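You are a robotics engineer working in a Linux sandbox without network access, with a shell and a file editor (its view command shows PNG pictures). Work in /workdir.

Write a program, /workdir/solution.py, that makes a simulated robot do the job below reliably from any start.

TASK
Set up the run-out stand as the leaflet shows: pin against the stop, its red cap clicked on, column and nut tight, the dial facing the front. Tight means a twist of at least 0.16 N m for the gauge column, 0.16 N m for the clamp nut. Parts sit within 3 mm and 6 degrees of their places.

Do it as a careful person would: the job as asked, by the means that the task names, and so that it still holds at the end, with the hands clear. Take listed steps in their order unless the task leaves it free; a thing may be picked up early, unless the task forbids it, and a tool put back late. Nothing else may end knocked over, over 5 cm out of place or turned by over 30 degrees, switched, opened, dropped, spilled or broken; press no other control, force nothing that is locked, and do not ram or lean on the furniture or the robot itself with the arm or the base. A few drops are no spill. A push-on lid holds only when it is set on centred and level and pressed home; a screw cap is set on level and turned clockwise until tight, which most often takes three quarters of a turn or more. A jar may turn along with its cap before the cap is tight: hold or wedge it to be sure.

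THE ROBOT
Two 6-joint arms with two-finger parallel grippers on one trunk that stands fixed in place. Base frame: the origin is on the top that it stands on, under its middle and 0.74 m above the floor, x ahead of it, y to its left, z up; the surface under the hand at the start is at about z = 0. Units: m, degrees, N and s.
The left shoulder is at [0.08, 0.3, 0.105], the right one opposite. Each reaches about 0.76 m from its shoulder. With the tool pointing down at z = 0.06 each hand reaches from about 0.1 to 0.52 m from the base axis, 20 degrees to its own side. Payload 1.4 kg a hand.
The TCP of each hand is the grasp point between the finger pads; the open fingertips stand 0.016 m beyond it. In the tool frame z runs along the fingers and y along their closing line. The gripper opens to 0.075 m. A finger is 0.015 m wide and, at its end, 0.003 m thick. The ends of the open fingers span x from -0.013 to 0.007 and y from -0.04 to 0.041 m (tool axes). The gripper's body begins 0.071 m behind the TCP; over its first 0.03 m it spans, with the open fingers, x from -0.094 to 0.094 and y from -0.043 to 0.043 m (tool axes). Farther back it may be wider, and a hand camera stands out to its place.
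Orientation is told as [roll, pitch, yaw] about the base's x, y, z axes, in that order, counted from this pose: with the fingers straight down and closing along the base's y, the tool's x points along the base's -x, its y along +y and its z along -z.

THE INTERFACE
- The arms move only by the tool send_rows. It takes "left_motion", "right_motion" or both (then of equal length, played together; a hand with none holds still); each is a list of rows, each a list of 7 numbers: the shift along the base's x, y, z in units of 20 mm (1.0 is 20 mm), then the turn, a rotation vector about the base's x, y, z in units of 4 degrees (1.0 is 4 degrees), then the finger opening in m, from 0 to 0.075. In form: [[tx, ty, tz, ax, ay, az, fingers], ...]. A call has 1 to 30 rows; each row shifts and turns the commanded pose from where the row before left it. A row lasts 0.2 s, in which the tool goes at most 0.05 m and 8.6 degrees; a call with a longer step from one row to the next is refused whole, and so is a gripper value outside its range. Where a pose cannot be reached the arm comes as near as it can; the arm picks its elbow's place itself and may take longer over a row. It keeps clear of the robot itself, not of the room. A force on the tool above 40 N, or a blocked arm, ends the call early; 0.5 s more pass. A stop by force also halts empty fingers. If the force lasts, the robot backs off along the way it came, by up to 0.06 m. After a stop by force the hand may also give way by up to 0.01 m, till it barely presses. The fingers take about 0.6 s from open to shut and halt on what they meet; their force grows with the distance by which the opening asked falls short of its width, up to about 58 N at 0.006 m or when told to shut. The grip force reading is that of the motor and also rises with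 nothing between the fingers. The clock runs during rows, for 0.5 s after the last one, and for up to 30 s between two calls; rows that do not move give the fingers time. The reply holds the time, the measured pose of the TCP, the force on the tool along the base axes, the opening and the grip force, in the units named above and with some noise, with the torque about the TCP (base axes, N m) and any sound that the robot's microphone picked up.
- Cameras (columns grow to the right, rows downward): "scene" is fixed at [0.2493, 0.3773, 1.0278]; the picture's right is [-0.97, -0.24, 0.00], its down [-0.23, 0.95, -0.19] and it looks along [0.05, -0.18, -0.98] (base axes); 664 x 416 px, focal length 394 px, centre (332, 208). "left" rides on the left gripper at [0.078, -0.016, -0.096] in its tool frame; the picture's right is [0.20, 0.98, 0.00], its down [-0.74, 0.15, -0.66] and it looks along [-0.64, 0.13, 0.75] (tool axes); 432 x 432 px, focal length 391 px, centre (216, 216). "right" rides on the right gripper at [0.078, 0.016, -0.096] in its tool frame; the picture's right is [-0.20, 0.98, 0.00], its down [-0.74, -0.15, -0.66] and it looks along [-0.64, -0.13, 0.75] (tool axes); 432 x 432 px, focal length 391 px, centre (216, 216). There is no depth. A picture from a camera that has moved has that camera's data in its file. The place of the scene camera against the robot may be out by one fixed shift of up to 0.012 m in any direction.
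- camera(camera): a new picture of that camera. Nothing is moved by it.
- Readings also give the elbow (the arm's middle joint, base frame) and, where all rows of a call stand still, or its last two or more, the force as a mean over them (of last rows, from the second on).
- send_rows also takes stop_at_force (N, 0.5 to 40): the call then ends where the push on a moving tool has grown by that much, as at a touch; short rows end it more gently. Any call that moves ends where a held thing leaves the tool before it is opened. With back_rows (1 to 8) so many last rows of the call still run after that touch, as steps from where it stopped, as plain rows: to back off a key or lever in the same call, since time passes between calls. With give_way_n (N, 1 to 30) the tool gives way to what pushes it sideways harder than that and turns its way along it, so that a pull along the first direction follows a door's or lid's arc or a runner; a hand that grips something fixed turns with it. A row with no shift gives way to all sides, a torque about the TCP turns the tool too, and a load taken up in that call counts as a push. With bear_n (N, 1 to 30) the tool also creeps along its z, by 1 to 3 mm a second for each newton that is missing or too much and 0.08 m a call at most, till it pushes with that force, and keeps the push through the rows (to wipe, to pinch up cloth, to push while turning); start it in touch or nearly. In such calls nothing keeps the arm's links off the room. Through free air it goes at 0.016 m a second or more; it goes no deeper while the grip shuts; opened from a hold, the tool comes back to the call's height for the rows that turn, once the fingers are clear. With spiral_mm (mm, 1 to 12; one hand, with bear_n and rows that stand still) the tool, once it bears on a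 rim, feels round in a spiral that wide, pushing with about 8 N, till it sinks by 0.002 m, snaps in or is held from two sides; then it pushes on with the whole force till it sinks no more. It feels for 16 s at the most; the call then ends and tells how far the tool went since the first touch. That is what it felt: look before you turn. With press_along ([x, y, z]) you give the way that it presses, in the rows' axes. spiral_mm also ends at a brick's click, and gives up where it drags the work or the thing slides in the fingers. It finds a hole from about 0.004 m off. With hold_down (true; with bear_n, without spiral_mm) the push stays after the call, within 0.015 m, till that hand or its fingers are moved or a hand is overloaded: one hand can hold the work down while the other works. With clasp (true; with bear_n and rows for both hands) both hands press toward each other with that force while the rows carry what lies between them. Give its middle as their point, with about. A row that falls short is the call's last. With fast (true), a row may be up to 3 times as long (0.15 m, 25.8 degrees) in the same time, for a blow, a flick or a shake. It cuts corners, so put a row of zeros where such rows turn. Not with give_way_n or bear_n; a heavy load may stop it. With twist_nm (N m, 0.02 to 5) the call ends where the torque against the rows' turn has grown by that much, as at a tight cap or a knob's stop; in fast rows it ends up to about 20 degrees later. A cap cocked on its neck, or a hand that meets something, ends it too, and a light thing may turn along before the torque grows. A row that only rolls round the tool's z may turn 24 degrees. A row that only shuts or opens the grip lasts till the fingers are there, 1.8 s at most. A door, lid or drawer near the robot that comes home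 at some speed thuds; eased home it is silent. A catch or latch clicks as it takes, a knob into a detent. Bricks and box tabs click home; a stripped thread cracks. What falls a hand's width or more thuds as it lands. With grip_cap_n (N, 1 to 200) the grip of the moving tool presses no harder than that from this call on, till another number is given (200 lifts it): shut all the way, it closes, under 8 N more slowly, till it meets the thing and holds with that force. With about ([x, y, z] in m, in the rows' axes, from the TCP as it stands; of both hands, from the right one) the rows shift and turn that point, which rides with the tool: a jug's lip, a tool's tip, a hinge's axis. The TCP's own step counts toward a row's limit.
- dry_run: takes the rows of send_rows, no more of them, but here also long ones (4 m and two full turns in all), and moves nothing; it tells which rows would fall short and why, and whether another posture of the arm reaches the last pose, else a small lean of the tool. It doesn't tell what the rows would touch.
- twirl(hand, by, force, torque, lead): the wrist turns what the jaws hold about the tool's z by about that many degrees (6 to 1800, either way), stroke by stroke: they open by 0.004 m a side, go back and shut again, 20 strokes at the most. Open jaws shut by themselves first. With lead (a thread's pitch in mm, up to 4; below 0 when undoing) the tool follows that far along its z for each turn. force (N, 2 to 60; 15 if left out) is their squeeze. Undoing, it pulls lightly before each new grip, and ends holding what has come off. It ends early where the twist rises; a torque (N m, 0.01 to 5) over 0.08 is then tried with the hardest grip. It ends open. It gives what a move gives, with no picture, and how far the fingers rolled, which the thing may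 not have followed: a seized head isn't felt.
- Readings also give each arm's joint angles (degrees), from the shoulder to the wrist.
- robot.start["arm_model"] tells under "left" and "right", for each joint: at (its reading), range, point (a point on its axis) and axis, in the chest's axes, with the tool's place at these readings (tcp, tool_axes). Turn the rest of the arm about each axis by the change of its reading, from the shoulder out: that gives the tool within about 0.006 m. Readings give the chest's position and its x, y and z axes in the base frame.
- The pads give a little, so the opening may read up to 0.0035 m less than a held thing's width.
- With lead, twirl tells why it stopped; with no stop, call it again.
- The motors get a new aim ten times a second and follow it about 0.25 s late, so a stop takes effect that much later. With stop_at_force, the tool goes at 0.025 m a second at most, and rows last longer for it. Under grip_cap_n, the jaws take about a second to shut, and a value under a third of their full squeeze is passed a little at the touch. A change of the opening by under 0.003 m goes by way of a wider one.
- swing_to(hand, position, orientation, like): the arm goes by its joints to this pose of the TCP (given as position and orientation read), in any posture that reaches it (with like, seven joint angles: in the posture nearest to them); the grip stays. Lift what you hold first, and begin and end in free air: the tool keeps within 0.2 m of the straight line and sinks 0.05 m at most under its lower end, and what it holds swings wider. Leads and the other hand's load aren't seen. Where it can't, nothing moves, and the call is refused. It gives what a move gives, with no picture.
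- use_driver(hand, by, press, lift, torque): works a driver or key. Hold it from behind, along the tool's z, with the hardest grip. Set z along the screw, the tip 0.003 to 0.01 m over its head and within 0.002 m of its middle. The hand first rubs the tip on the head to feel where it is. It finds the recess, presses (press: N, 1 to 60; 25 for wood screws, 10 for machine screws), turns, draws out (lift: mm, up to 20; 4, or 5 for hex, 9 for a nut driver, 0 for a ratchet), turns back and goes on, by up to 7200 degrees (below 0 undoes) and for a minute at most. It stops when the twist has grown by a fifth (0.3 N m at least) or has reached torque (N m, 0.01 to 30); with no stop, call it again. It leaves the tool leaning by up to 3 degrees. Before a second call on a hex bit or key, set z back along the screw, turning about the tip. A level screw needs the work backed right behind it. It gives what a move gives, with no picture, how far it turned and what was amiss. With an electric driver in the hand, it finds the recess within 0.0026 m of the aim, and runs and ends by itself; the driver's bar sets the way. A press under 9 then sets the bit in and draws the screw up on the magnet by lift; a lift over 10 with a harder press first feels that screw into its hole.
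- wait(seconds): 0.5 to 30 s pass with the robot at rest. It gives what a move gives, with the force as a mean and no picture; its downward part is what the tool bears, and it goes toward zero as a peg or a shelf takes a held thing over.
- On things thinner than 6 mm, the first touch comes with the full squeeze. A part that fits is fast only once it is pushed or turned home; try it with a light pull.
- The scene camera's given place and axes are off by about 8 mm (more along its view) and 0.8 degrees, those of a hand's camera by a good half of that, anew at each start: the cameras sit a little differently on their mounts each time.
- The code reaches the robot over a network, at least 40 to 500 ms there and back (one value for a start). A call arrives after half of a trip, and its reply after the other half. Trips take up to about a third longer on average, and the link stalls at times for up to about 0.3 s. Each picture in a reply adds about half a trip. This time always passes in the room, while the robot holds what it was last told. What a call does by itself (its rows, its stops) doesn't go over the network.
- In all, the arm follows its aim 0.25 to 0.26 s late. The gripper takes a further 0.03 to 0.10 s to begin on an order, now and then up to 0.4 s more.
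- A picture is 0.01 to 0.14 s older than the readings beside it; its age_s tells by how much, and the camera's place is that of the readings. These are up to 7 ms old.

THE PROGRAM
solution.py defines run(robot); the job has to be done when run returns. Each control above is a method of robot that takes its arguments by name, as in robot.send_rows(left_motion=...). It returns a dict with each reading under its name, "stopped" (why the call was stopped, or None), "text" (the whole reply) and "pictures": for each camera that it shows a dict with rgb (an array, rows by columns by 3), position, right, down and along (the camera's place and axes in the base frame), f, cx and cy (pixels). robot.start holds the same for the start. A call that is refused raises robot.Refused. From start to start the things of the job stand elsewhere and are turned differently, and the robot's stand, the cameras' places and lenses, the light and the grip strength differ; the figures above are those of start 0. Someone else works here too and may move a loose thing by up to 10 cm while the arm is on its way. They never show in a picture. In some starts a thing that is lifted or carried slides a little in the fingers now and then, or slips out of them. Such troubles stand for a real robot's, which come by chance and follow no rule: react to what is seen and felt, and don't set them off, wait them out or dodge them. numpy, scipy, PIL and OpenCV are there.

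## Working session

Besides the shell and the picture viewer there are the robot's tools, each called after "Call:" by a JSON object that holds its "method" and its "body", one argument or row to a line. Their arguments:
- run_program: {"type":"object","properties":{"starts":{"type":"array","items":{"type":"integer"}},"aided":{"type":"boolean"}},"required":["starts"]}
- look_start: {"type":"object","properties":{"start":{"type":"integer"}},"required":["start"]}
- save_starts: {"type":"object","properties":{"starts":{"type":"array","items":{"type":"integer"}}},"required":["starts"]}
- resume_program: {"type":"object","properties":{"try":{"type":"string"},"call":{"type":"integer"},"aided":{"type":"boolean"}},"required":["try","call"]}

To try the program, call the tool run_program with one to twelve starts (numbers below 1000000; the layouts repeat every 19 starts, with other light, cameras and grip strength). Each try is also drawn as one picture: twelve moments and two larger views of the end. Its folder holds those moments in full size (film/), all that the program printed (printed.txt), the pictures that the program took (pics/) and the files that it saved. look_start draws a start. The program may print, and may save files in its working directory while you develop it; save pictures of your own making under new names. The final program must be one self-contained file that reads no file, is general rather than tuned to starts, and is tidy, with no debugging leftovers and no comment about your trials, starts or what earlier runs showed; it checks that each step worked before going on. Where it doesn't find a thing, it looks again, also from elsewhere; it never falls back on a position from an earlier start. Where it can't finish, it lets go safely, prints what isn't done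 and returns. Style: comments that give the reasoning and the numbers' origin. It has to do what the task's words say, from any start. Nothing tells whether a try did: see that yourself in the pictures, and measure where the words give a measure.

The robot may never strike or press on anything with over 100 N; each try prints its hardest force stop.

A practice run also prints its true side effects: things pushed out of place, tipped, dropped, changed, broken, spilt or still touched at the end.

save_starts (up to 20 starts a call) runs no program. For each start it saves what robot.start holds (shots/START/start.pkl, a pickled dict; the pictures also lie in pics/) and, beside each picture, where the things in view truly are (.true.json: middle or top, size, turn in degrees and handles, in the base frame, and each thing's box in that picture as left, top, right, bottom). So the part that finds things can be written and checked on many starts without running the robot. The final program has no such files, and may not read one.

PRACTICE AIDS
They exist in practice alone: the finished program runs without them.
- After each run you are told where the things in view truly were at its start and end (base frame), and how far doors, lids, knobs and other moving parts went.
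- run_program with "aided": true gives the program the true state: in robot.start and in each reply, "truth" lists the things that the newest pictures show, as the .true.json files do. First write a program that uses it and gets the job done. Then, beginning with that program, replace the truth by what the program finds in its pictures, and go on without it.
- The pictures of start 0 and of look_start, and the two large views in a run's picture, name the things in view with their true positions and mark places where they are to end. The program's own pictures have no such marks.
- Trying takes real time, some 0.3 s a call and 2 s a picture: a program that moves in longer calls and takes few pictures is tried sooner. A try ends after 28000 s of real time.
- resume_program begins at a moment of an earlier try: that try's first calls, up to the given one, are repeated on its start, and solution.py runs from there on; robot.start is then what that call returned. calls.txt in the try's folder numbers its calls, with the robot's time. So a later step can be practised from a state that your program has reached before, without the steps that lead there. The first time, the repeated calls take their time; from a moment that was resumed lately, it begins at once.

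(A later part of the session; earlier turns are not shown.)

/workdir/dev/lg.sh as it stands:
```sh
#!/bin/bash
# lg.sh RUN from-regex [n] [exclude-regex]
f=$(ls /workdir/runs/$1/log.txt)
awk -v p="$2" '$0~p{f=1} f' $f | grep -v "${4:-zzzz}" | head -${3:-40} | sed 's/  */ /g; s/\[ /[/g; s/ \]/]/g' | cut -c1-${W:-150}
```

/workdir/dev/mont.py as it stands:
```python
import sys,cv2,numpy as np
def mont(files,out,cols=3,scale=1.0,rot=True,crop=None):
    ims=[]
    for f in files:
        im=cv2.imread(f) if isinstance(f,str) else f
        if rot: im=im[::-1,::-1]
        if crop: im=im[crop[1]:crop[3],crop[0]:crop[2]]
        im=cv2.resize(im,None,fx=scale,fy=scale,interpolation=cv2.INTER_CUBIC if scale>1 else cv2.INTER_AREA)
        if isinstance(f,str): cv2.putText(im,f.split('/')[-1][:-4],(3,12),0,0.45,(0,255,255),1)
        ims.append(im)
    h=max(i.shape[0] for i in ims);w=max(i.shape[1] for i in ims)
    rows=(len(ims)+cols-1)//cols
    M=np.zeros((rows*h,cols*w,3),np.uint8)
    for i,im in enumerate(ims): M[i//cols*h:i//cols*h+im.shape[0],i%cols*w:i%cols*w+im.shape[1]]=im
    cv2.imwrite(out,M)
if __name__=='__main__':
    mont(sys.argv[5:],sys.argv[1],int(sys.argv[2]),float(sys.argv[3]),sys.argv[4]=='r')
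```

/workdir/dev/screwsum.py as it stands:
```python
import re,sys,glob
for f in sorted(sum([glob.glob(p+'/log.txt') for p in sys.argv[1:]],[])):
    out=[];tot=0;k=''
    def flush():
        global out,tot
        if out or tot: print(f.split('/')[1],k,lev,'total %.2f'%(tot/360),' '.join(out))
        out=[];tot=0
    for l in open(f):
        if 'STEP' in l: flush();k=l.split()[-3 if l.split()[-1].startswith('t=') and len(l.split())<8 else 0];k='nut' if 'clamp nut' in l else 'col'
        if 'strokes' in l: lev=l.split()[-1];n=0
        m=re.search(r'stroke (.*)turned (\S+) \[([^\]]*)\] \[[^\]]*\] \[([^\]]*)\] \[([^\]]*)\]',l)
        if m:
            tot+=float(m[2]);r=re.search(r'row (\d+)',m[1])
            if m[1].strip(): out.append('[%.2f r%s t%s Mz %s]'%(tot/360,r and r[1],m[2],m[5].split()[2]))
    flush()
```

Call:
{"method": "run_program", "body": {
  "starts": [5,26,30,20,25,19,21,22,23,32,35,37],
  "aided": true
}}

```text
start 5: the program ran to its end; ended at 1376 s after 836 calls; force stops 0; side effects: none; picture: runs/031_start5/film.png
truly, at the start (base frame, m): stand base middle [0.29, 0.202, 0.016], turned -147.0 degrees; vee block middle [0.287, 0.384, 0.02], turned -120.0 degrees; vee block middle [0.462, 0.384, 0.02], turned -15.0 degrees; end stop middle [0.528, 0.363, 0.031], turned -129.0 degrees; stepped test pin middle [0.522, 0.225, 0.083], turned -144.0 degrees; guide rod middle [0.566, 0.257, 0.065], turned -144.0 degrees; height sleeve middle [0.312, -0.07, 0.025], turned -104.0 degrees; gauge arm middle [0.09, 0.109, 0.008], turned 121.0 degrees; dial gauge middle [0.622, 0.298, 0.061], turned -132.0 degrees; turning cap middle [0.171, -0.033, 0.009], turned -168.0 degrees; gauge column middle [0.287, -0.019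, 0.045], turned -143.0 degrees; clamp nut middle [0.191, 0.064, 0.01], turned -167.0 degrees; marker pen middle [0.262, -0.346, 0.009], turned -165.0 degrees; gauge holder middle [0.572, 0.262, 0.023], turned -144.0 degrees; leaflet middle [0.58, 0.002, 0.133], turned -137.0 degrees
truly, at the end (base frame, m): stand base middle [0.29, 0.202, 0.016], turned -147.0 degrees; vee block middle [0.309, 0.254, 0.043], turned -147.0 degrees; vee block middle [0.234, 0.205, 0.043], turned 33.0 degrees; end stop middle [0.343, 0.277, 0.042], turned -147.0 degrees; stepped test pin middle [0.274, 0.231, 0.059], turned 123.0 degrees; guide rod middle [0.294, 0.195, 0.058], turned 174.0 degrees; height sleeve middle [0.314, 0.165, 0.065], turned -91.0 degrees; gauge arm middle [0.294, 0.197, 0.097], turned -147.0 degrees; dial gauge middle [0.272, 0.23, 0.12], turned -148.0 degrees; turning cap middle [0.214, 0.192, 0.059], turned 123.0 degrees; gauge column middle [0.314, 0.165, 0.068], turned -155.0 degrees; clamp nut middle [0.314, 0.165, 0.116], turned 180.0 degrees; marker pen middle [0.262, -0.346, 0.009], turned -165.0 degrees; worn wheel middle [-0.12, -0.474, 0.007], turned -135.0 degrees
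The stand is set up.

start 26: the program ran to its end; ended at 1582 s after 945 calls; force stops 0; side effects: none; picture: runs/031_start26/film.png
truly, at the start (base frame, m): stand base middle [0.355, 0.121, 0.016], turned -148.0 degrees; vee block middle [0.224, 0.319, 0.02], turned -102.0 degrees; vee block middle [0.372, 0.367, 0.02], turned -53.0 degrees; end stop middle [0.509, 0.429, 0.031], turned -153.0 degrees; stepped test pin middle [0.471, 0.259, 0.083], turned -157.0 degrees; guide rod middle [0.521, 0.28, 0.065], turned -157.0 degrees; height sleeve middle [0.309, -0.127, 0.025], turned -173.0 degrees; gauge arm middle [0.059, 0.143, 0.008], turned 163.0 degrees; dial gauge middle [0.585, 0.307, 0.061], turned -145.0 degrees; turning cap middle [0.131, -0.074, 0.009], turned -110.0 degrees; gauge column middle [0.28, -0.075, 0.045], turned -155.0 degrees; clamp nut middle [0.212, 0.025, 0.01], turned -174.0 degrees; marker pen middle [0.262, -0.417, 0.009], turned -165.0 degrees; leaflet middle [0.545, -0.013, 0.133], turned -132.0 degrees; gauge holder middle [0.528, 0.283, 0.023], turned -157.0 degrees
truly, at the end (base frame, m): stand base middle [0.355, 0.121, 0.016], turned -148.0 degrees; vee block middle [0.299, 0.126, 0.043], turned -148.0 degrees; vee block middle [0.375, 0.174, 0.043], turned 32.0 degrees; end stop middle [0.408, 0.195, 0.042], turned 122.0 degrees; stepped test pin middle [0.338, 0.151, 0.059], turned 122.0 degrees; guide rod middle [0.359, 0.114, 0.058], turned 154.0 degrees; height sleeve middle [0.378, 0.084, 0.065], turned -170.0 degrees; gauge arm middle [0.358, 0.116, 0.097], turned -148.0 degrees; dial gauge middle [0.337, 0.15, 0.12], turned -148.0 degrees; turning cap middle [0.278, 0.113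, 0.059], turned 122.0 degrees; gauge column middle [0.378, 0.084, 0.068], turned -78.0 degrees; clamp nut middle [0.378, 0.084, 0.116], turned 104.0 degrees; marker pen middle [0.262, -0.417, 0.009], turned -165.0 degrees; gauge holder middle [0.528, 0.283, 0.023], turned -157.0 degrees; worn wheel middle [-0.12, -0.544, 0.007], turned -135.0 degrees; leaflet middle [0.545, -0.013, 0.133], turned -132.0 degrees
gauge arm: no grip on the gauge arm is within reach
gauge arm: no grip on the gauge arm is within reach
The stand is set up.

start 30: the program ran to its end; ended at 1489 s after 924 calls; force stops 0; side effects: none; picture: runs/031_start30/film.png
truly, at the start (base frame, m): stand base middle [0.302, 0.205, 0.016], turned -110.0 degrees; vee block middle [0.314, 0.42, 0.02], turned -139.0 degrees; vee block middle [0.418, 0.432, 0.02], turned -23.0 degrees; end stop middle [0.475, 0.488, 0.031], turned -103.0 degrees; stepped test pin middle [0.476, 0.343, 0.083], turned -145.0 degrees; guide rod middle [0.52, 0.374, 0.065], turned -145.0 degrees; height sleeve middle [0.122, -0.049, 0.025], turned -128.0 degrees; gauge arm middle [0.081, 0.135, 0.008], turned 167.0 degrees; dial gauge middle [0.577, 0.414, 0.061], turned -133.0 degrees; turning cap middle [0.114, 0.038, 0.009], turned -119.0 degrees; gauge column middle [0.246, -0.015, 0.045], turned -120.0 degrees; clamp nut middle [0.19, 0.062, 0.01], turned -116.0 degrees; marker pen middle [0.262, -0.346, 0.009], turned -165.0 degrees; leaflet middle [0.496, -0.014, 0.133], turned -147.0 degrees; gauge holder middle [0.526, 0.379, 0.023], turned -145.0 degrees
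truly, at the end (base frame, m): stand base middle [0.302, 0.205, 0.016], turned -110.0 degrees; vee block middle [0.286, 0.259, 0.043], turned -111.0 degrees; vee block middle [0.254, 0.175, 0.043], turned -111.0 degrees; end stop middle [0.299, 0.296, 0.042], turned -110.0 degrees; stepped test pin middle [0.271, 0.219, 0.059], turned 159.0 degrees; guide rod middle [0.309, 0.202, 0.058], turned -169.0 degrees; height sleeve middle [0.343, 0.189, 0.065], turned -60.0 degrees; gauge arm middle [0.308, 0.203, 0.097], turned -111.0 degrees; dial gauge middle [0.269, 0.218, 0.12], turned -111.0 degrees; turning cap middle [0.245, 0.152, 0.059], turned 159.0 degrees; gauge column middle [0.343, 0.19, 0.068], turned -33.0 degrees; clamp nut middle [0.343, 0.19, 0.116], turned -87.0 degrees; marker pen middle [0.262, -0.346, 0.009], turned -165.0 degrees; worn wheel middle [-0.12, -0.474, 0.007], turned -135.0 degrees; leaflet middle [0.496, -0.014, 0.133], turned -147.0 degrees
gauge arm: no grip on the gauge arm is within reach
gauge arm: no grip on the gauge arm is within reach
The stand is set up.

start 20: the program ran to its end; ended at 1496 s after 1038 calls; force stops 0; side effects: none; picture: runs/031_start20/film.png
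truly, at the start (base frame, m): stand base middle [0.304, 0.226, 0.016], turned -132.0 degrees; vee block middle [0.438, 0.302, 0.02], turned -143.0 degrees; vee block middle [0.29, 0.451, 0.02], turned -84.0 degrees; end stop middle [0.417, 0.392, 0.031], turned -128.0 degrees; stepped test pin middle [0.523, 0.309, 0.083], turned -135.0 degrees; guide rod middle [0.561, 0.347, 0.065], turned -135.0 degrees; height sleeve middle [0.241, -0.025, 0.025], turned -153.0 degrees; gauge arm middle [0.031, 0.122, 0.008], turned 100.0 degrees; dial gauge middle [0.611, 0.396, 0.061], turned -123.0 degrees; turning cap middle [0.116, 0.044, 0.009], turned -108.0 degrees; gauge column middle [0.311, 0.04, 0.045], turned -113.0 degrees; clamp nut middle [0.164, 0.109, 0.01], turned -122.0 degrees; marker pen middle [0.262, -0.346, 0.009], turned -165.0 degrees; leaflet middle [0.509, -0.039, 0.133], turned -130.0 degrees
truly, at the end (base frame, m): stand base middle [0.304, 0.226, 0.016], turned -132.0 degrees; vee block middle [0.31, 0.282, 0.043], turned -132.0 degrees; vee block middle [0.249, 0.215, 0.043], turned -132.0 degrees; end stop middle [0.336, 0.311, 0.042], turned -132.0 degrees; stepped test pin middle [0.28, 0.25, 0.059], turned -42.0 degrees; guide rod middle [0.31, 0.22, 0.058], turned 172.0 degrees; gauge arm middle [0.309, 0.222, 0.097], turned -133.0 degrees; dial gauge middle [0.279, 0.249, 0.12], turned -131.0 degrees; turning cap middle [0.232, 0.197, 0.059], turned 138.0 degrees; gauge column middle [0.337, 0.196, 0.068], turned -49.0 degrees; clamp nut middle [0.337, 0.196, 0.116], turned -114.0 degrees; marker pen middle [0.262, -0.346, 0.009], turned -165.0 degrees; worn wheel middle [-0.12, -0.474, 0.007], turned -135.0 degrees; leaflet middle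 [0.509, -0.039, 0.133], turned -130.0 degrees
red cap: the red cap has turned in the fingers
red cap: the arm cannot bring the red cap to its place
The stand is set up.

start 25: the program ran to its end; ended at 1116 s after 758 calls; force stops 0; side effects: none; picture: runs/031_start25/film.png
truly, at the start (base frame, m): stand base middle [0.318, 0.183, 0.016], turned -135.0 degrees; vee block middle [0.358, 0.395, 0.02], turned -108.0 degrees; vee block middle [0.441, 0.372, 0.02], turned -24.0 degrees; stepped test pin middle [0.486, 0.24, 0.083], turned -144.0 degrees; guide rod middle [0.53, 0.272, 0.065], turned -144.0 degrees; height sleeve middle [0.238, -0.017, 0.025], turned -151.0 degrees; gauge arm middle [0.059, 0.104, 0.008], turned 109.0 degrees; dial gauge middle [0.587, 0.313, 0.061], turned -132.0 degrees; turning cap middle [0.121, 0.0, 0.009], turned -148.0 degrees; gauge column middle [0.316, 0.017, 0.045], turned -161.0 degrees; clamp nut middle [0.137, 0.19, 0.01], turned -135.0 degrees; marker pen middle [0.262, -0.346, 0.009], turned -165.0 degrees; gauge holder middle [0.536, 0.276, 0.023], turned -144.0 degrees; leaflet middle [0.545, 0.007, 0.133], turned -126.0 degrees
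truly, at the end (base frame, m): stand base middle [0.318, 0.183, 0.016], turned -135.0 degrees; vee block middle [0.325, 0.239, 0.043], turned -135.0 degrees; vee block middle [0.262, 0.175, 0.043], turned -135.0 degrees; end stop middle [0.353, 0.267, 0.042], turned -135.0 degrees; stepped test pin middle [0.295, 0.209, 0.059], turned 135.0 degrees; guide rod middle [0.323, 0.177, 0.058], turned 153.0 degrees; height sleeve middle [0.349, 0.152, 0.065], turned -121.0 degrees; gauge arm middle [0.322, 0.179, 0.097], turned -134.0 degrees; dial gauge middle [0.293, 0.207, 0.12], turned -134.0 degrees; turning cap middle [0.245, 0.158, 0.059], turned 135.0 degrees; gauge column middle [0.349, 0.152, 0.068], turned -38.0 degrees; clamp nut middle [0.349, 0.152, 0.116], turned -178.0 degrees; marker pen middle [0.262, -0.346, 0.009], turned -165.0 degrees; worn wheel middle [-0.12, -0.474, 0.007], turned -135.0 degrees; gauge holder middle [0.536, 0.278, 0.023], turned -146.0 degrees; leaflet middle [0.545, 0.007, 0.133], turned -126.0 degrees
vee block: the vee block is not where it was
The stand is set up.

start 19: the program ran to its end; ended at 1447 s after 923 calls; force stops 0; side effects: none; picture: runs/031_start19/film.png
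truly, at the start (base frame, m): stand base middle [0.325, 0.173, 0.016], turned -108.0 degrees; vee block middle [0.261, 0.344, 0.02], turned -147.0 degrees; vee block middle [0.321, 0.44, 0.02], turned -16.0 degrees; end stop middle [0.414, 0.373, 0.031], turned -122.0 degrees; stepped test pin middle [0.549, 0.313, 0.083], turned -104.0 degrees; guide rod middle [0.562, 0.365, 0.065], turned -104.0 degrees; height sleeve middle [0.261, -0.055, 0.025], turned -171.0 degrees; gauge arm middle [0.106, 0.077, 0.008], turned 132.0 degrees; dial gauge middle [0.578, 0.433, 0.061], turned -92.0 degrees; turning cap middle [0.144, 0.002, 0.009], turned -136.0 degrees; gauge column middle [0.226, 0.0, 0.045], turned -128.0 degrees; clamp nut middle [0.182, 0.055, 0.01], turned -149.0 degrees; gauge holder middle [0.564, 0.373, 0.023], turned -104.0 degrees; marker pen middle [0.262, -0.346, 0.009], turned -165.0 degrees; leaflet middle [0.605, 0.026, 0.133], turned -135.0 degrees
truly, at the end (base frame, m): stand base middle [0.325, 0.173, 0.016], turned -108.0 degrees; vee block middle [0.307, 0.227, 0.043], turned 72.0 degrees; vee block middle [0.279, 0.141, 0.043], turned -108.0 degrees; end stop middle [0.319, 0.265, 0.042], turned -108.0 degrees; stepped test pin middle [0.294, 0.186, 0.059], turned 162.0 degrees; guide rod middle [0.333, 0.17, 0.058], turned -123.0 degrees; gauge arm middle [0.331, 0.171, 0.097], turned -108.0 degrees; dial gauge middle [0.292, 0.183, 0.12], turned -109.0 degrees; turning cap middle [0.271, 0.118, 0.059], turned 162.0 degrees; gauge column middle [0.367, 0.159, 0.068], turned 1.0 degrees; clamp nut middle [0.367, 0.159, 0.116], turned 148.0 degrees; marker pen middle [0.262, -0.346, 0.009], turned -165.0 degrees; worn wheel middle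 [-0.12, -0.474, 0.007], turned -135.0 degrees
gauge arm: the part has slipped out of the fingers
The stand is set up.

start 21: the program ran to its end; ended at 1494 s after 890 calls; force stops 0; side effects: none; picture: runs/031_start21/film.png
truly, at the start (base frame, m): stand base middle [0.321, 0.173, 0.016], turned -112.0 degrees; vee block middle [0.295, 0.39, 0.02], turned -127.0 degrees; vee block middle [0.341, 0.502, 0.02], turned -85.0 degrees; end stop middle [0.427, 0.51, 0.031], turned -93.0 degrees; stepped test pin middle [0.563, 0.254, 0.083], turned -125.0 degrees; guide rod middle [0.594, 0.298, 0.065], turned -125.0 degrees; height sleeve middle [0.114, 0.053, 0.025], turned -108.0 degrees; gauge arm middle [0.128, 0.182, 0.008], turned 127.0 degrees; dial gauge middle [0.634, 0.355, 0.061], turned -113.0 degrees; turning cap middle [0.053, 0.107, 0.009], turned -169.0 degrees; gauge column middle [0.296, -0.023, 0.045], turned -130.0 degrees; marker pen middle [0.262, -0.346, 0.009], turned -165.0 degrees; gauge holder middle [0.599, 0.304, 0.023], turned -125.0 degrees; leaflet middle [0.583, 0.024, 0.133], turned -141.0 degrees
truly, at the end (base frame, m): stand base middle [0.321, 0.173, 0.016], turned -112.0 degrees; vee block middle [0.306, 0.227, 0.043], turned -112.0 degrees; vee block middle [0.273, 0.144, 0.043], turned 69.0 degrees; end stop middle [0.32, 0.264, 0.042], turned -112.0 degrees; stepped test pin middle [0.29, 0.187, 0.059], turned 158.0 degrees; guide rod middle [0.328, 0.17, 0.058], turned -154.0 degrees; gauge arm middle [0.326, 0.171, 0.097], turned -112.0 degrees; dial gauge middle [0.29, 0.186, 0.12], turned -112.0 degrees; turning cap middle [0.264, 0.121, 0.059], turned -22.0 degrees; clamp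 nut middle [0.361, 0.157, 0.116], turned 136.0 degrees; marker pen middle [0.262, -0.346, 0.009], turned -165.0 degrees; worn wheel middle [-0.12, -0.474, 0.007], turned -135.0 degrees
dial gauge: the dial gauge does not sit right
The stand is set up.

start 22: the program crashed; ended at 119 s after 49 calls; force stops 0; side effects: none; picture: runs/031_start22/film.png
truly, at the start (base frame, m): stand base middle [0.289, 0.195, 0.016], turned -125.0 degrees; vee block middle [0.429, 0.274, 0.02], turned -160.0 degrees; vee block middle [0.425, 0.417, 0.02], turned -39.0 degrees; end stop middle [0.43, 0.537, 0.031], turned -159.0 degrees; stepped test pin middle [0.467, 0.15, 0.083], turned -124.0 degrees; guide rod middle [0.497, 0.195, 0.065], turned -124.0 degrees; height sleeve middle [0.339, -0.036, 0.025], turned -122.0 degrees; gauge arm middle [0.074, 0.136, 0.008], turned 105.0 degrees; dial gauge middle [0.536, 0.253, 0.061], turned -112.0 degrees; turning cap middle [0.217, -0.037, 0.009], turned -152.0 degrees; gauge column middle [0.381, 0.006, 0.045], turned -119.0 degrees; clamp nut middle [0.222, 0.041, 0.01], turned -145.0 degrees; marker pen middle [0.262, -0.346, 0.009], turned -165.0 degrees; gauge holder middle [0.502, 0.201, 0.023], turned -124.0 degrees; leaflet middle [0.562, -0.004, 0.133], turned -133.0 degrees
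truly, at the end (base frame, m): stand base middle [0.289, 0.195, 0.016], turned -125.0 degrees; end stop middle [0.43, 0.537, 0.031], turned -159.0 degrees; stepped test pin middle [0.467, 0.15, 0.083], turned -124.0 degrees; guide rod middle [0.497, 0.195, 0.065], turned -124.0 degrees; height sleeve middle [0.339, -0.036, 0.025], turned -122.0 degrees; gauge arm middle [0.074, 0.136, 0.008], turned 105.0 degrees; dial gauge middle [0.536, 0.253, 0.061], turned -112.0 degrees; turning cap middle [0.217, -0.037, 0.009], turned -152.0 degrees; gauge column middle [0.381, 0.006, 0.045], turned -119.0 degrees; clamp nut middle [0.222, 0.041, 0.01], turned -145.0 degrees; marker pen middle [0.262, -0.346, 0.009], turned -165.0 degrees; worn wheel middle [-0.12, -0.474, 0.007], turned -135.0 degrees; gauge holder middle [0.502, 0.201, 0.023], turned -124.0 degrees
in <module>
  File "solution.py", line 2658, in run
    job.work()
    ~~~~~~~~^^
  File "solution.py", line 2633, in work
    self.begin()
    ~~~~~~~~~~^^
  File "solution.py", line 2561, in begin
    if self.finder.first():
       ~~~~~~~~~~~~~~~~~^^
  File "solution.py", line 1792, in first
    missing = [thing for thing in missing if thing.kind in HOLES or not self.upright(thing, views, bench.SURE)]
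                                                                        ~~~~~~~~~~~~^^^^^^^^^^^^^^^^^^^^^^^^^^
  File "solution.py", line 1740, in upright
    return self.choose(thing, options_in, views, least)
           ~~~~~~~~~~~^^^^^^^^^^^^^^^^^^^^^^^^^^^^^^^^^
  File "solution.py", line 1673, in choose
    fits, seen = ranked(views), []
                 ~~~~~~^^^^^^^
  File "solution.py", line 1671, in ranked
    return self.rank(thing, [*options, *options_in(views)], views)
                                        ~~~~~~~~~~^^^^^^^
  File "solution.py", line 1738, in options_in
    return self.in_holder(thing) or self.on_floors(thing, views, thing.kind.stances[:1], self.hand.arm.foot, self.REACH)
                                    ~~~~~~~~~~~~~~^^^^^^^^^^^^^^^^^^^^^^^^^^^^^^^^^^^^^^^^^^^^^^^^^^^^^^^^^^^^^^^^^^^^^^
  File "solution.py", line 1718, in on_floors
    found += guesses(view, self.survey.camera(view.q), thing.kind, stances, floor, known, wanted, 4 + len(stances))
             ~~~~~~~^^^^^^^^^^^^^^^^^^^^^^^^^^^^^^^^^^^^^^^^^^^^^^^^^^^^^^^^^^^^^^^^^^^^^^^^^^^^^^^^^^^^^^^^^^^^^^^
  File "solution.py", line 1522, in guesses
    found += _search_patch(view, eye, kind, stances, floor, seeds, view.field * free[..., None], paint)
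             ~~~~~~~~~~~~~^^^^^^^^^^^^^^^^^^^^^^^^^^^^^^^^^^^^^^^^^^^^^^^^^^^^^^^^^^^^^^^^^^^^^^^^^^^^^
  File "solution.py", line 1553, in _search_patch
    scores = agreement(field, view.pixels(edge + seen_shifts), normals, weights)
  File "solution.py", line 678, in agreement
    return sample(field, pixels).reshape(len(pixels), -1) @ (doubled(normals) * weights[:, None]).ravel() / weights.sum()
           ~~~~~~^^^^^^^^^^^^^^^
  File "solution.py", line 668, in sample
    return cv2.remap(image, pixels.astype(np.float32), None, cv2.INTER_LINEAR)
           ~~~~~~~~~^^^^^^^^^^^^^^^^^^^^^^^^^^^^^^^^^^^^^^^^^^^^^^^^^^^^^^^^^^
cv2.error: OpenCV(4.12.0) /io/opencv/modules/imgproc/src/imgwarp.cpp:1703: error: (-215:Assertion failed) !_map1.empty() in function 'remap'

start 23: the program ran to its end; ended at 1363 s after 852 calls; force stops 0; side effects: none; picture: runs/031_start23/film.png
truly, at the start (base frame, m): stand base middle [0.321, 0.165, 0.016], turned -128.0 degrees; vee block middle [0.281, 0.332, 0.02], turned -121.0 degrees; vee block middle [0.391, 0.454, 0.02], turned -89.0 degrees; end stop middle [0.327, 0.469, 0.031], turned -139.0 degrees; stepped test pin middle [0.489, 0.29, 0.083], turned -128.0 degrees; guide rod middle [0.522, 0.333, 0.065], turned -128.0 degrees; height sleeve middle [0.249, -0.042, 0.025], turned -105.0 degrees; gauge arm middle [0.1, 0.095, 0.008], turned 161.0 degrees; dial gauge middle [0.564, 0.389, 0.061], turned -116.0 degrees; turning cap middle [0.137, -0.024, 0.009], turned -145.0 degrees; gauge column middle [0.347, -0.008, 0.045], turned -114.0 degrees; clamp nut middle [0.22, 0.041, 0.01], turned -124.0 degrees; marker pen middle [0.262, -0.346, 0.009], turned -165.0 degrees; leaflet middle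 [0.583, 0.031, 0.133], turned -133.0 degrees; gauge holder middle [0.526, 0.34, 0.023], turned -128.0 degrees
truly, at the end (base frame, m): stand base middle [0.321, 0.165, 0.016], turned -128.0 degrees; vee block middle [0.323, 0.222, 0.043], turned -128.0 degrees; vee block middle [0.267, 0.151, 0.043], turned -128.0 degrees; end stop middle [0.347, 0.253, 0.042], turned 142.0 degrees; stepped test pin middle [0.296, 0.188, 0.059], turned 142.0 degrees; guide rod middle [0.328, 0.16, 0.058], turned -179.0 degrees; height sleeve middle [0.356, 0.138, 0.065], turned -68.0 degrees; gauge arm middle [0.326, 0.161, 0.097], turned -128.0 degrees; dial gauge middle [0.294, 0.187, 0.12], turned -129.0 degrees; turning cap middle [0.252, 0.131, 0.059], turned 142.0 degrees; gauge column middle [0.356, 0.138, 0.068], turned -47.0 degrees; clamp nut middle [0.356, 0.138, 0.116], turned -127.0 degrees; marker pen middle [0.262, -0.346, 0.009], turned -165.0 degrees; worn wheel middle [-0.12, -0.474, 0.007], turned -135.0 degrees; gauge holder middle [0.526, 0.34, 0.023], turned -128.0 degrees
gauge arm: the gauge arm has turned in the fingers
The stand is set up.

start 32: the program ran to its end; ended at 1363 s after 834 calls; force stops 0; side effects: none; picture: runs/031_start32/film.png
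truly, at the start (base frame, m): stand base middle [0.302, 0.18, 0.016], turned -126.0 degrees; vee block middle [0.365, 0.348, 0.02], turned -141.0 degrees; vee block middle [0.286, 0.393, 0.02], turned -17.0 degrees; end stop middle [0.451, 0.468, 0.031], turned -108.0 degrees; stepped test pin middle [0.437, 0.3, 0.083], turned -169.0 degrees; height sleeve middle [0.304, -0.001, 0.025], turned -110.0 degrees; gauge arm middle [0.115, 0.167, 0.008], turned 136.0 degrees; dial gauge middle [0.558, 0.324, 0.061], turned -157.0 degrees; turning cap middle [0.198, 0.064, 0.009], turned -150.0 degrees; gauge column middle [0.366, 0.063, 0.045], turned -138.0 degrees; clamp nut middle [0.132, 0.108, 0.01], turned -132.0 degrees; gauge holder middle [0.497, 0.312, 0.023], turned -169.0 degrees; marker pen middle [0.262, -0.346, 0.009], turned -165.0 degrees; leaflet middle [0.604, 0.055, 0.133], turned -134.0 degrees
truly, at the end (base frame, m): stand base middle [0.302, 0.18, 0.016], turned -126.0 degrees; vee block middle [0.302, 0.236, 0.043], turned -126.0 degrees; vee block middle [0.249, 0.163, 0.043], turned -126.0 degrees; end stop middle [0.325, 0.268, 0.042], turned -126.0 degrees; stepped test pin middle [0.276, 0.201, 0.059], turned 144.0 degrees; guide rod middle [0.309, 0.175, 0.058], turned 137.0 degrees; height sleeve middle [0.338, 0.154, 0.065], turned -88.0 degrees; gauge arm middle [0.307, 0.176, 0.097], turned -125.0 degrees; dial gauge middle [0.275, 0.2, 0.12], turned -126.0 degrees; turning cap middle [0.234, 0.143, 0.059], turned 144.0 degrees; gauge column middle [0.338, 0.154, 0.068], turned -85.0 degrees; clamp nut middle [0.338, 0.154, 0.116], turned -150.0 degrees; marker pen middle [0.262, -0.346, 0.009], turned -165.0 degrees; gauge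 holder middle [0.497, 0.312, 0.023], turned -169.0 degrees; worn wheel middle [-0.12, -0.474, 0.007], turned -135.0 degrees
vee block: the part has slipped out of the fingers
The stand is set up.

start 35: the program ran to its end; ended at 1511 s after 848 calls; force stops 0; side effects: none; picture: runs/031_start35/film.png
truly, at the start (base frame, m): stand base middle [0.286, 0.222, 0.016], turned -134.0 degrees; vee block middle [0.352, 0.374, 0.02], turned -126.0 degrees; vee block middle [0.435, 0.372, 0.02], turned -36.0 degrees; end stop middle [0.453, 0.544, 0.031], turned -116.0 degrees; stepped test pin middle [0.473, 0.279, 0.083], turned -150.0 degrees; guide rod middle [0.52, 0.306, 0.065], turned -150.0 degrees; height sleeve middle [0.117, -0.033, 0.025], turned -138.0 degrees; gauge arm middle [0.075, 0.14, 0.008], turned 140.0 degrees; dial gauge middle [0.581, 0.341, 0.061], turned -138.0 degrees; turning cap middle [0.145, 0.044, 0.009], turned -137.0 degrees; gauge column middle [0.299, -0.023, 0.045], turned -152.0 degrees; clamp nut middle [0.249, 0.019, 0.01], turned -138.0 degrees; gauge holder middle [0.527, 0.31, 0.023], turned -150.0 degrees; leaflet middle [0.552, 0.026, 0.133], turned -133.0 degrees
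truly, at the end (base frame, m): stand base middle [0.286, 0.222, 0.016], turned -134.0 degrees; vee block middle [0.293, 0.278, 0.043], turned -134.0 degrees; vee block middle [0.231, 0.214, 0.043], turned -134.0 degrees; end stop middle [0.321, 0.307, 0.042], turned -134.0 degrees; stepped test pin middle [0.263, 0.247, 0.059], turned 136.0 degrees; guide rod middle [0.292, 0.216, 0.058], turned 169.0 degrees; height sleeve middle [0.318, 0.192, 0.065], turned -93.0 degrees; gauge arm middle [0.291, 0.218, 0.097], turned -135.0 degrees; dial gauge middle [0.262, 0.246, 0.12], turned -135.0 degrees; turning cap middle [0.213, 0.196, 0.059], turned 136.0 degrees; gauge column middle [0.318, 0.192, 0.068], turned -59.0 degrees; clamp nut middle [0.318, 0.192, 0.116], turned -144.0 degrees; marker pen middle [0.262, -0.346, 0.009], turned -165.0 degrees; worn wheel middle [-0.12, -0.474, 0.007], turned -135.0 degrees; gauge holder middle [0.527, 0.31, 0.023], turned -150.0 degrees
The stand is set up.

start 37: the program ran to its end; ended at 1336 s after 933 calls; force stops 0; side effects: none; picture: runs/031_start37/film.png
truly, at the start (base frame, m): stand base middle [0.341, 0.173, 0.016], turned -156.0 degrees; vee block middle [0.249, 0.325, 0.02], turned -117.0 degrees; vee block middle [0.312, 0.459, 0.02], turned -78.0 degrees; end stop middle [0.574, 0.47, 0.031], turned -152.0 degrees; stepped test pin middle [0.551, 0.248, 0.083], turned -143.0 degrees; guide rod middle [0.594, 0.28, 0.065], turned -143.0 degrees; height sleeve middle [0.084, 0.026, 0.025], turned -171.0 degrees; gauge arm middle [0.113, 0.188, 0.008], turned 152.0 degrees; dial gauge middle [0.65, 0.322, 0.061], turned -131.0 degrees; turning cap middle [0.135, -0.011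, 0.009], turned -127.0 degrees; gauge column middle [0.223, 0.003, 0.045], turned -122.0 degrees; clamp nut middle [0.131, 0.111, 0.01], turned -151.0 degrees; marker pen middle [0.262, -0.346, 0.009], turned -165.0 degrees; gauge holder middle [0.6, 0.285, 0.023], turned -143.0 degrees; leaflet middle [0.571, 0.0, 0.133], turned -136.0 degrees
truly, at the end (base frame, m): stand base middle [0.341, 0.173, 0.016], turned -156.0 degrees; vee block middle [0.369, 0.222, 0.043], turned -157.0 degrees; vee block middle [0.286, 0.186, 0.043], turned -156.0 degrees; end stop middle [0.397, 0.232, 0.048], turned -113.0 degrees; stepped test pin middle [0.236, 0.516, 0.006], turned 58.0 degrees; guide rod middle [0.594, 0.28, 0.065], turned -143.0 degrees; height sleeve middle [0.084, 0.026, 0.025], turned -171.0 degrees; gauge arm middle [0.113, 0.188, 0.008], turned 152.0 degrees; dial gauge middle [0.65, 0.323, 0.061], turned -131.0 degrees; turning cap middle [0.135, -0.011, 0.009], turned -127.0 degrees; gauge column middle [0.223, 0.003, 0.045], turned -122.0 degrees; clamp nut middle [0.131, 0.111, 0.01], turned -151.0 degrees; marker pen middle [0.262, -0.346, 0.009], turned -165.0 degrees; worn wheel middle [-0.12, -0.474, 0.007], turned -135.0 degrees; gauge holder middle [0.6, 0.285, 0.023], turned -143.0 degrees
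test pin: the test pin has turned in the fingers
test pin: the arm cannot bring the test pin to its place
end stop: the end stop is not where it was
end stop: the end stop is not to be found
end stop: the end stop is not where it was
end stop: the end stop is not to be found
end stop: the end stop is not where it was
end stop: the end stop is not to be found
end stop: the end stop is not where it was
end stop: the end stop is not to be found
end stop: the end stop is not where it was
end stop: the end stop is not to be found
gave up on the end stop
Not in place: end stop, test pin, red cap, gauge column, height sleeve, guide rod, gauge arm, clamp nut, dial gauge
```

```bash
cd /workdir; grep -H END runs/031_start*/log.txt | sed 's/runs.031_//; s/.log.txt:\[[ 0-9]*\] END//' | cut -c1-190; grep -H leant runs/031_*/log.txt | head -3; python dev/screwsum.py 'runs/031_*' | cut -c1-150; tail -5 runs/031_start22/log.txt | cut -c1-150; W=200 dev/lg.sh 031_start37 'STEP 3' 70 'slide|tempered'
```

```text
start19 [] t=1446 vee 0.9, vee 0.7, stop 0.8, pin 0.5, cap 0.9, column 1.2, sleeve 0.8, rod 0.4, arm 0.6/0/2, nut 0.5, dial 1.1/-1/2
start20 [] t=1496 vee 0.8, vee 0.4, stop 0.8, pin 0.6, cap 0.9, column 1.1, sleeve 0.7, rod 0.4, arm 0.7/-1/2, nut 0.3, dial 0.5/1/1
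start21 [] t=1493 vee 1.0, vee 0.5, stop 2.0, pin 1.0, cap 0.5, column 1.8, sleeve 1.6, rod 0.9, arm 1.2/0/2, nut 1.4, dial 0.5/0/0
start23 [] t=1362 vee 1.1, vee 1.0, stop 0.4, pin 0.6, cap 0.2, column 1.2, sleeve 0.8, rod 0.4, arm 0.6/0/2, nut 0.5, dial 1.4/-1/2
start25 [] t=1116 vee 1.3, vee 0.6, stop 1.6, pin 1.2, cap 0.5, column 1.3, sleeve 0.9, rod 1.0, arm 1.0/1/2, nut 0.7, dial 1.2/1/1
start26 [] t=1581 vee 0.9, vee 0.6, stop 1.6, pin 1.2, cap 0.7, column 1.4, sleeve 1.1, rod 0.5, arm 0.9/0/2, nut 1.0, dial 0.5/0/1
start30 [] t=1489 vee 0.4, vee 1.5, stop 0.9, pin 0.5, cap 2.0, column 1.4, sleeve 1.3, rod 1.0, arm 0.6/-1/2, nut 0.9, dial 2.0/-1/2
start32 [] t=1362 vee 0.7, vee 0.8, stop 0.7, pin 0.6, cap 0.8, column 1.1, sleeve 0.7, rod 0.1, arm 0.6/1/2, nut 0.3, dial 0.4/0/2
start35 [] t=1509 vee 0.5, vee 1.3, stop 0.5, pin 0.5, cap 1.0, column 1.4, sleeve 1.1, rod 0.1, arm 0.8/-1/2, nut 0.9, dial 0.7/-1/1
start37 ['end stop', 'test pin', 'red cap', 'gauge column', 'height sleeve', 'guide rod', 'gauge arm', 'clamp nut', 'dial gauge'] t=1335 vee 0.6, vee 0.9, stop 12.1
start5 [] t=1376 vee 1.0, vee 0.7, stop 0.6, pin 0.5, cap 0.5, column 1.2, sleeve 0.8, rod 0.6, arm 0.8/0/2, nut 0.5, dial 0.5/-1/1
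031_start19 col 4.4 total 3.98 [3.96 r3 t9 Mz -0.25] [3.98 r3 t10 Mz -0.29]
031_start19 nut 4.6 total 5.27 [5.26 r18 t109 Mz 0.1] [5.27 r3 t1 Mz -0.06] [5.27 r3 t2 Mz -0.13]
031_start20 col 2.7 total 3.98 [3.96 r8 t48 Mz -0.25] [3.98 r3 t7 Mz -0.31]
031_start20 nut 3.8 total 5.27 [5.25 r15 t92 Mz -0.34] [5.27 r3 t7 Mz -0.32]
031_start21 col 2.9 total 3.98 [3.97 r8 t44 Mz -0.24] [3.98 r3 t4 Mz -0.26]
031_start21 nut 4.4 total 5.27 [3.83 r9 t44 Mz -0.01] [5.26 r6 t32 Mz -0.28] [5.27 r3 t5 Mz -0.19]
031_start23 col 2.3 total 3.97 [3.95 r8 t43 Mz -0.26] [3.97 r3 t7 Mz -0.22]
031_start23 nut 4.3 total 5.26 [3.94 r6 t27 Mz -0.09] [4.00 r5 t23 Mz -0.05] [5.25 r8 t46 Mz -0.3] [5.26 r3 t4 Mz -0.34]
031_start25 col 2.3 total 4.04 [3.99 r10 t60 Mz -0.2] [4.04 r4 t18 Mz -0.16]
031_start25 nut 5.6 total 5.26 [3.94 r8 t36 Mz -0.03] [5.24 r11 t64 Mz -0.16] [5.26 r3 t4 Mz -0.32]
031_start26 col 3.1 total 4.12 [3.99 r9 t51 Mz -0.17] [4.09 r8 t39 Mz -0.21] [4.12 r3 t11 Mz -0.18]
031_start26 nut 4.8 total 5.24 [5.23 r3 t8 Mz -0.29] [5.24 r3 t6 Mz -0.29]
031_start30 col 0.8 total 4.05 [4.01 r10 t59 Mz -0.22] [4.05 r4 t17 Mz -0.21]
031_start30 nut 3.1 total 5.27 [5.26 r11 t68 Mz -0.36] [5.27 r3 t5 Mz -0.35]
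031_start32 col 4.2 total 4.01 [4.00 r11 t66 Mz -0.13] [4.01 r3 t4 Mz -0.24]
031_start32 nut 3.8 total 5.28 [3.84 r8 t37 Mz -0.03] [5.27 r19 t124 Mz -0.29] [5.28 r3 t2 Mz -0.3]
031_start35 col 5.6 total 4.14 [3.96 r8 t45 Mz -0.16] [4.12 r10 t56 Mz -0.17] [4.14 r3 t9 Mz -0.16]
031_start35 nut 4.1 total 5.26 [5.24 r16 t99 Mz -0.28] [5.26 r3 t6 Mz -0.31]
031_start5 col 3.0 total 4.04 [4.00 r10 t57 Mz -0.13] [4.04 r4 t15 Mz -0.17]
031_start5 nut 4.7 total 5.26 [5.26 r17 t104 Mz -0.23] [5.26 r3 t2 Mz -0.18]
[ 433]   sight gauge column score 0.79 len 203 [-0.53 -0.13 -0.4  -0.02  0.13 -0.19] 24
[ 450]  rank clamp nut 12 11 [0.82, 0.52, 0.45, 0.43] [221.5  40.4   0.2] [-0.1 -0.2  0. ]
[ 451]   found clamp nut [221.  40.  10.] TRUE [([0.222, 0.041, 0.01], -145.0, 0)] 25
[ 451]   sight clamp nut score 0.89 len 58 [-2.02 -0.73 -0.44 -0.11  0.1  -0.13] 26
[ 453]   sight clamp nut score 0.88 len 116 [ 1.6   0.69  0.09 -0.06 -0.2   0.1 ] 27
[837] STEP 3 test pin t=453
[837] plan test pin direct 1.7
[842] pick test pin [5.4 0. 78.5] [180. -65. 180.] [21. 41. 71. 63. 68. -97.]
[843] sight holder score 0.85 len 98 [0.2 0.49 -0.07 0.28 -0.05 -0.18] 100
[843] sight test pin score 0.81 len 62 [0.16 -0.16 0.18 0.1 0.11 -0.03] 101
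[847] gripped 0.0114 52.4 [-0.6 1.47 -2.35 0.37 -0.07 -0.17]
[848] drawn 12 [2.2 0.2 -2.6] [-0.12 -0.09 -0.05]
[851] drawn 52 [1. -1.1 -2.4] [0.04 0.01 0.01]
[852] hold score 0.82 len 79 [0.75 0.07 -0.12 -0.15 0.08 -0.28] tilt 0.8 z 130.3 [(1, 129)] 102
[865] hold score 0.75 len 82 [0.88 0.25 -0.17 -0.3 0.53 -0.42] tilt 88.7 z 80.7 [(90, 83)] 103
[865] plate score 0.76 len 243 [1.33 -0.05 -1.46 -0.03 0.32 -0.08] 104
[865] tempered [1.64 -0.03 -1.32 -0.01 0.11 -0.05]
[865] miss [1.42 -2.2 -10.27 -0.23 -1.19 -0.39]
[874] hold score 0.83 len 68 [3.16 0.2 0.7 -0.16 -7.15 -0.19] SLID tilt 97.4 z 68.1 [(100, 72)] 105
[874] plate score 0.77 len 265 [1.44 -0.78 -1.98 0.02 0.02 0.17] 106
[874] tempered [1.69 -0.83 -1.87 -0.05 -0.03 0.12]
[874] miss [1.09 -0.96 -9.76 -3.42 7.12 -1.59]
[886] hold score 0.88 len 57 [1.21 0.1 0.03 -0.07 -8.01 -0.04] SLID tilt 97.0 z 69.0 [(100, 72)] 107
[886] plate score 0.80 len 268 [1.19 -0.56 -1.51 -0.1 0.13 0.23] 108
[886] tempered [1.47 -0.56 -1.35 -0.1 0.01 0.19]
[886] miss [1.43 -1.49 -9.39 -2.8 6.85 -1.88]
[893] hold score 0.92 len 56 [1.37 0.03 0.59 -0. -8.08 0.05] SLID tilt 97.5 z 69.1 [(100, 72)] 109
[893] plate score 0.83 len 263 [0.58 -0.6 -0.88 0. 0.15 0.28] 110
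[893] tempered [0.79 -0.62 -0.76 -0.03 0.04 0.24]
[893] miss [1.94 -1.63 -9.69 -3.36 7.14 -2.03]
[898] hold score 0.92 len 56 [0.7 -0.08 0.15 0.05 -9.63 0.25] SLID tilt 98.4 z 70.7 [(100, 72)] 111
[899] plate score 0.84 len 248 [-0.26 -0.32 -0.08 0.04 0.25 0.22] 112
[899] tempered [-0.14 -0.32 -0.05 0.02 0.12 0.2]
[899] miss [2.14 -2.1 -11.61 -3.35 8.06 -2.35]
[908] slide level 8.7 short 10.4 [-0.8 -0.4 0.] [0.4 -0.4 0.] [1.1 2.4 11.2]
[909] slide level 6.7 short 9.5 [-1.6 -0.7 0.] [0.4 -0.4 0.1] [0.3 2.9 15.2]
[910] slide push 5 short 9.3 [-2.1 -0.1 0.] [0.3 -0.4 0.] [-0.9 1. 10.5]
[912] slide push 10 short 8.6 [-2.5 0.1 0.] [0.3 -0.6 0.1] [0.1 1.9 13.6]
[913] slide push 15 short 6.2 [-4.8 0.1 0.] [-0. -1.6 0.1] [-0.1 1.2 16.8]
[914] slide push 15 short 5.2 [-6.5 0.4 0.] [0.5 -1.7 -0.3] [0.3 3.3 22.]
[915] hold score 0.86 len 58 [1.54 0.08 1.38 -0.01 -7.9 -0.18] SLID tilt 95.5 z 65.9 [(101, 69)] 113
[915] insert test pin 0 short 14.0 False
[920] hold score 0.88 len 56 [0.86 0.1 0.83 0.03 0.67 -0.3] tilt 94.8 z 69.0 [(101, 71)] 114
[920] plate score 0.79 len 237 [-0.13 -0.19 0.34 0.11 0.18 0.34] 115
[920] tempered [-0.14 -0.12 0.08 0.03 0.1 0.24]
[920] miss [9.79 -5.32 -5.11 -3.06 4.16 -3.49]
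[928] hold score 0.84 len 58 [-0.89 -0.05 -0.53 0.21 -2.06 -0.64] tilt 91.3 z 72.0 [(98, 73)] 116
[928] plate score 0.84 len 213 [-0.07 2.36 1.2 0.37 0.36 0.06] 117
[928] tempered [-0.01 2.33 1.09 0.26 0.24 0.01]
[928] miss [4.21 -4.89 -2.52 -1.48 0.89 -1.17]
[938] hold score 0.78 len 56 [-1.42 -0.07 -0.7 0.36 -3.1 -1.07] tilt 90.2 z 71.6 [(99, 72)] 118
[938] plate score 0.76 len 240 [-0.37 1.91 1. 0.25 0.46 -0.09] 119
[938] tempered [-0.29 1.88 0.88 0.21 0.27 -0.08]
[938] miss [3.12 -1.19 -0.76 -0.48 0.12 -0.73]
[947] hold score 0.78 len 56 [-1.4 -0.06 -0.67 0.35 -3.09 -1.06] tilt 89.3 z 72.4 [(98, 73)] 120
[947] plate score 0.85 len 221 [-0.42 2.01 1.05 0.37 0.4 0.12] 121
[947] tempered [-0.3 1.98 0.98 0.25 0.25 0.04]
[947] miss [1.23 1.06 -0.33 0.12 -0.58 -0.02]
[955] hold score 0.79 len 56 [-1.42 -0.05 -0.73 0.36 -3. -1.14] tilt 89.2 z 72.3 [(98, 73)] 122
[955] plate score 0.84 len 223 [-0.65 1.29 0.93 0.44 0.25 0.29] 123
[955] tempered [-0.61 1.26 0.77 0.25 0.2 0.15]
[955] miss [1.31 0.58 -0.5 0.03 -0.57 -0.05]
[965] slide level 9.2 short 9.3 [-1.8 0.3 0.] [0.5 -0.4 -0.2] [-1. -0.3 5.1]
[966] slide level 7.2 short 8.9 [-1.7 -0.2 0.] [0.4 -0.4 -0.1] [-1.2 1.9 6.]
[967] slide level 5.2 short 8.0 [-1.6 -0.1 0.] [0.5 -0.5 -0.1] [0.4 2.8 11.1]
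[968] slide push 5 short 7.7 [-2.1 0.1 0.] [0.5 -0.6 -0.2] [0.5 2.6 11.3]
[970] slide push 10 short 7.2 [-2.4 0.1 0.] [0.3 -0.8 -0.1] [-0.1 3.2 13.2]
[971] slide push 15 short 5.4 [-4.5 0.7 0.] [0. -1.4 -0.1] [0.2 3.5 13.1]
[972] slide push 15 short 4.3 [-5.9 0.5 0.] [0. -1.9 -0.5] [0.9 2.9 15.2]
[973] slide push 15 short 3.3 [-8.3 0.6 0.] [0.1 -2.4 -0.6] [0.4 2.1 12.9]
[974] slide push 15 short 3.1 [-8.4 0.6 0.] [0.2 -2.5 -0.6] [-1. 3.5 13.9]
[976] hold score 0.92 len 51 [0.43 -0.05 1.87 0.12 -11.05 -0.32] SLID tilt 95.4 z 64.2 [(100, 68)] 124
[1003] KEYS {'the left tool went since the first touch': [-0.0017, 0.0, -0.0003]}
[1003] STOP [-6.5 -2.2 7.5] 0.0117
[1005] slide level 4.6 short 5.1 [-0.3 -0.5 0.] [0.6 -0.2 0.] [-1. 1.5 14.8]
```

```bash
cd /workdir; python dev/mont.py tmp/m.jpg 3 0.75 0 runs/031_start37/d10[34569]_*.jpg runs/031_start37/d113_*.jpg;  W=170 dev/lg.sh 031_start37 'STEP 3 test pin the' 60 'slide|tempered|plate score|way round'
```

```text
[1029] STEP 3 test pin the test pin has turned in the fingers t=588
[1031] STEP 3 test pin the arm cannot bring the test pin to its place t=588
[1045] set down [294.7 485.1 6.] [-150. 90. 0.] False cost 22
[1047] hold score 0.88 len 46 [0.07 0.08 -0.08 0.18 -0.58 -0.36] tilt 91.1 z 16.2 [(97, 15)] 129
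[1051] slide level 2.1 short 3.0 [-3.4 0.9 0.] [-0.6 -1. 0.4] [2. 0.2 3.6]
[1052] slide level 0.1 short 2.3 [-3.5 1.2 0.] [-0.7 -1.2 0.5] [0.3 -1.7 6.]
[1059] plate score 0.71 len 701 [0.07 -0.02 -0.98 0.4 -0.44 -0.12] 130
[1059] tempered [-0.09 -0.58 -0.63 0.17 -0.23 0.04]
[1059] seat vee block score 0.78 len 178 off 0.5 [-0.15 0.07 -0.18 0.08 0.76 -0.72] 131
[1060] plate score 0.71 len 701 [0.07 -0.02 -0.98 0.4 -0.44 -0.12] 132
[1060] tempered [-0.09 -0.58 -0.63 0.17 -0.23 0.04]
[1060] seat vee block score 0.87 len 183 off 0.7 [0.58 0.09 -0.17 0.35 -1.47 -0.96] 133
[1060] plate score 0.71 len 701 [0.07 -0.02 -0.98 0.4 -0.44 -0.12] 134
[1060] tempered [-0.09 -0.58 -0.63 0.17 -0.23 0.04]
[1061] seat end stop score 0.24 len 89 off 1.5 [-0.64 -0.42 -0.86 0.65 -0.01 -1.75] 135
[1065] plate score 0.72 len 589 [1.22 -0.08 -1.56 0.1 -0.09 0.18] 136
[1065] tempered [1.41 -0.17 -1.45 -0.02 -0.14 0.12]
[1065] seat end stop score 0.34 len 61 off 7.6 [0.14 0.04 -8.06 1.15 1.73 2.58] 137
[1065] doubtful [2]
[1066] plate score 0.71 len 590 [1.1 -0.15 -1.44 0.12 -0.12 0.2] 138
[1066] tempered [1.33 -0.24 -1.41 -0.02 -0.14 0.13]
[1066] seat end stop score 0.34 len 61 off 7.8 [0.15 0.12 -8.22 1.21 1.84 2.62] 139
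[1070] plate score 0.60 len 412 [0. -0.87 -1.32 0.27 0.07 -0.27] 140
[1070] tempered [-0.02 -1.11 -1.21 0. -0.04 -0.05]
[1070] seat end stop score 0.26 len 107 off 5.3 [1.27 -0.07 -6.15 -1.55 1.99 1.63] 141
[1074] plate score 0.61 len 343 [2.29 -0.02 -2.08 -0.11 0.58 -0.5] 142
[1074] tempered [2.4 0.22 -1.67 -0.05 -0.06 -0.24]
[1074] seat end stop score 0.21 len 65 off 7.2 [0.15 0.15 -7.51 -2.36 1.93 0.66] 143
[1074] STEP 2 end stop the end stop is not where it was t=637
[1084] rank end stop 2 12 [0.29, 0.27, 0.25, 0.21] [372.9 211.4 31.4] [-47.5 89.7 -0.4]
[1100] rank end stop 5 14 [] []
[1103] rank end stop 5 14 [] []
[1160] no route [-91. -5. 74. 99. 0. 0.]
[1174] rank end stop 31 14 [] []
[1174] truly [([0.397, 0.232, 0.048], -113.0, 43)]
[1174] STEP 2 end stop the end stop is not to be found t=761
[1181] plate score 0.78 len 643 [-0.29 -0.44 -1.03 0.43 -0.41 -0.] 144
[1181] tempered [-0.44 -0.96 -0.77 0.17 -0.22 0.12]
[1181] seat vee block score 0.78 len 179 off 0.4 [-0.38 0.01 -0.08 0.18 0.99 -0.34] 145
[1182] plate score 0.78 len 643 [-0.29 -0.44 -1.03 0.43 -0.41 -0.] 146
[1182] tempered [-0.44 -0.96 -0.77 0.17 -0.22 0.12]
[1182] seat vee block score 0.88 len 182 off 0.7 [0.59 0.08 -0.13 0.42 -1.41 -0.85] 147
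[1182] doubtful []
[1182] STEP 2 end stop the end stop is not where it was t=775
[1191] rank end stop 2 12 [0.26, 0.25, 0.21] [394.8 204.7 30.8] [-45.5 89.7 31.3]
[1207] rank end stop 5 14 [0.22] [368.4 207.8 29.7] [170.4 89.8 -143.3]
[1211] rank end stop 5 14 [0.29] [370.7 210. 31.1] [-155.8 82.8 -109.5]
[1273] no route [-91. -5. 74. 99. 0. 0.]
[1288] rank end stop 31 14 [0.26] [370. 209.6 30.1] [-172.6 85.9 -126.3]
[1288] truly [([0.397, 0.232, 0.048], -113.0, 43)]
[1288] STEP 2 end stop the end stop is not to be found t=898
[1294] plate score 0.78 len 645 [-0.38 -0.32 -0.97 0.42 -0.37 -0.09] 148
[1294] tempered [-0.56 -0.87 -0.66 0.17 -0.17 0.06]
[1294] seat vee block score 0.79 len 180 off 0.4 [-0.13 0.12 -0.14 0.32 0.59 -0.64] 149
[1295] plate score 0.78 len 645 [-0.38 -0.32 -0.97 0.42 -0.37 -0.09] 150
[1295] tempered [-0.56 -0.87 -0.66 0.17 -0.17 0.06]
[1295] seat vee block score 0.88 len 183 off 0.6 [0.43 0.08 -0.24 0.28 -1.26 -0.83] 151
[1295] doubtful []
[1295] STEP 2 end stop the end stop is not where it was t=913
[1305] rank end stop 2 12 [0.27, 0.27, 0.2, 0.2] [392.4 198.4 31.8] [-114.1 89.6 -37.8]
```

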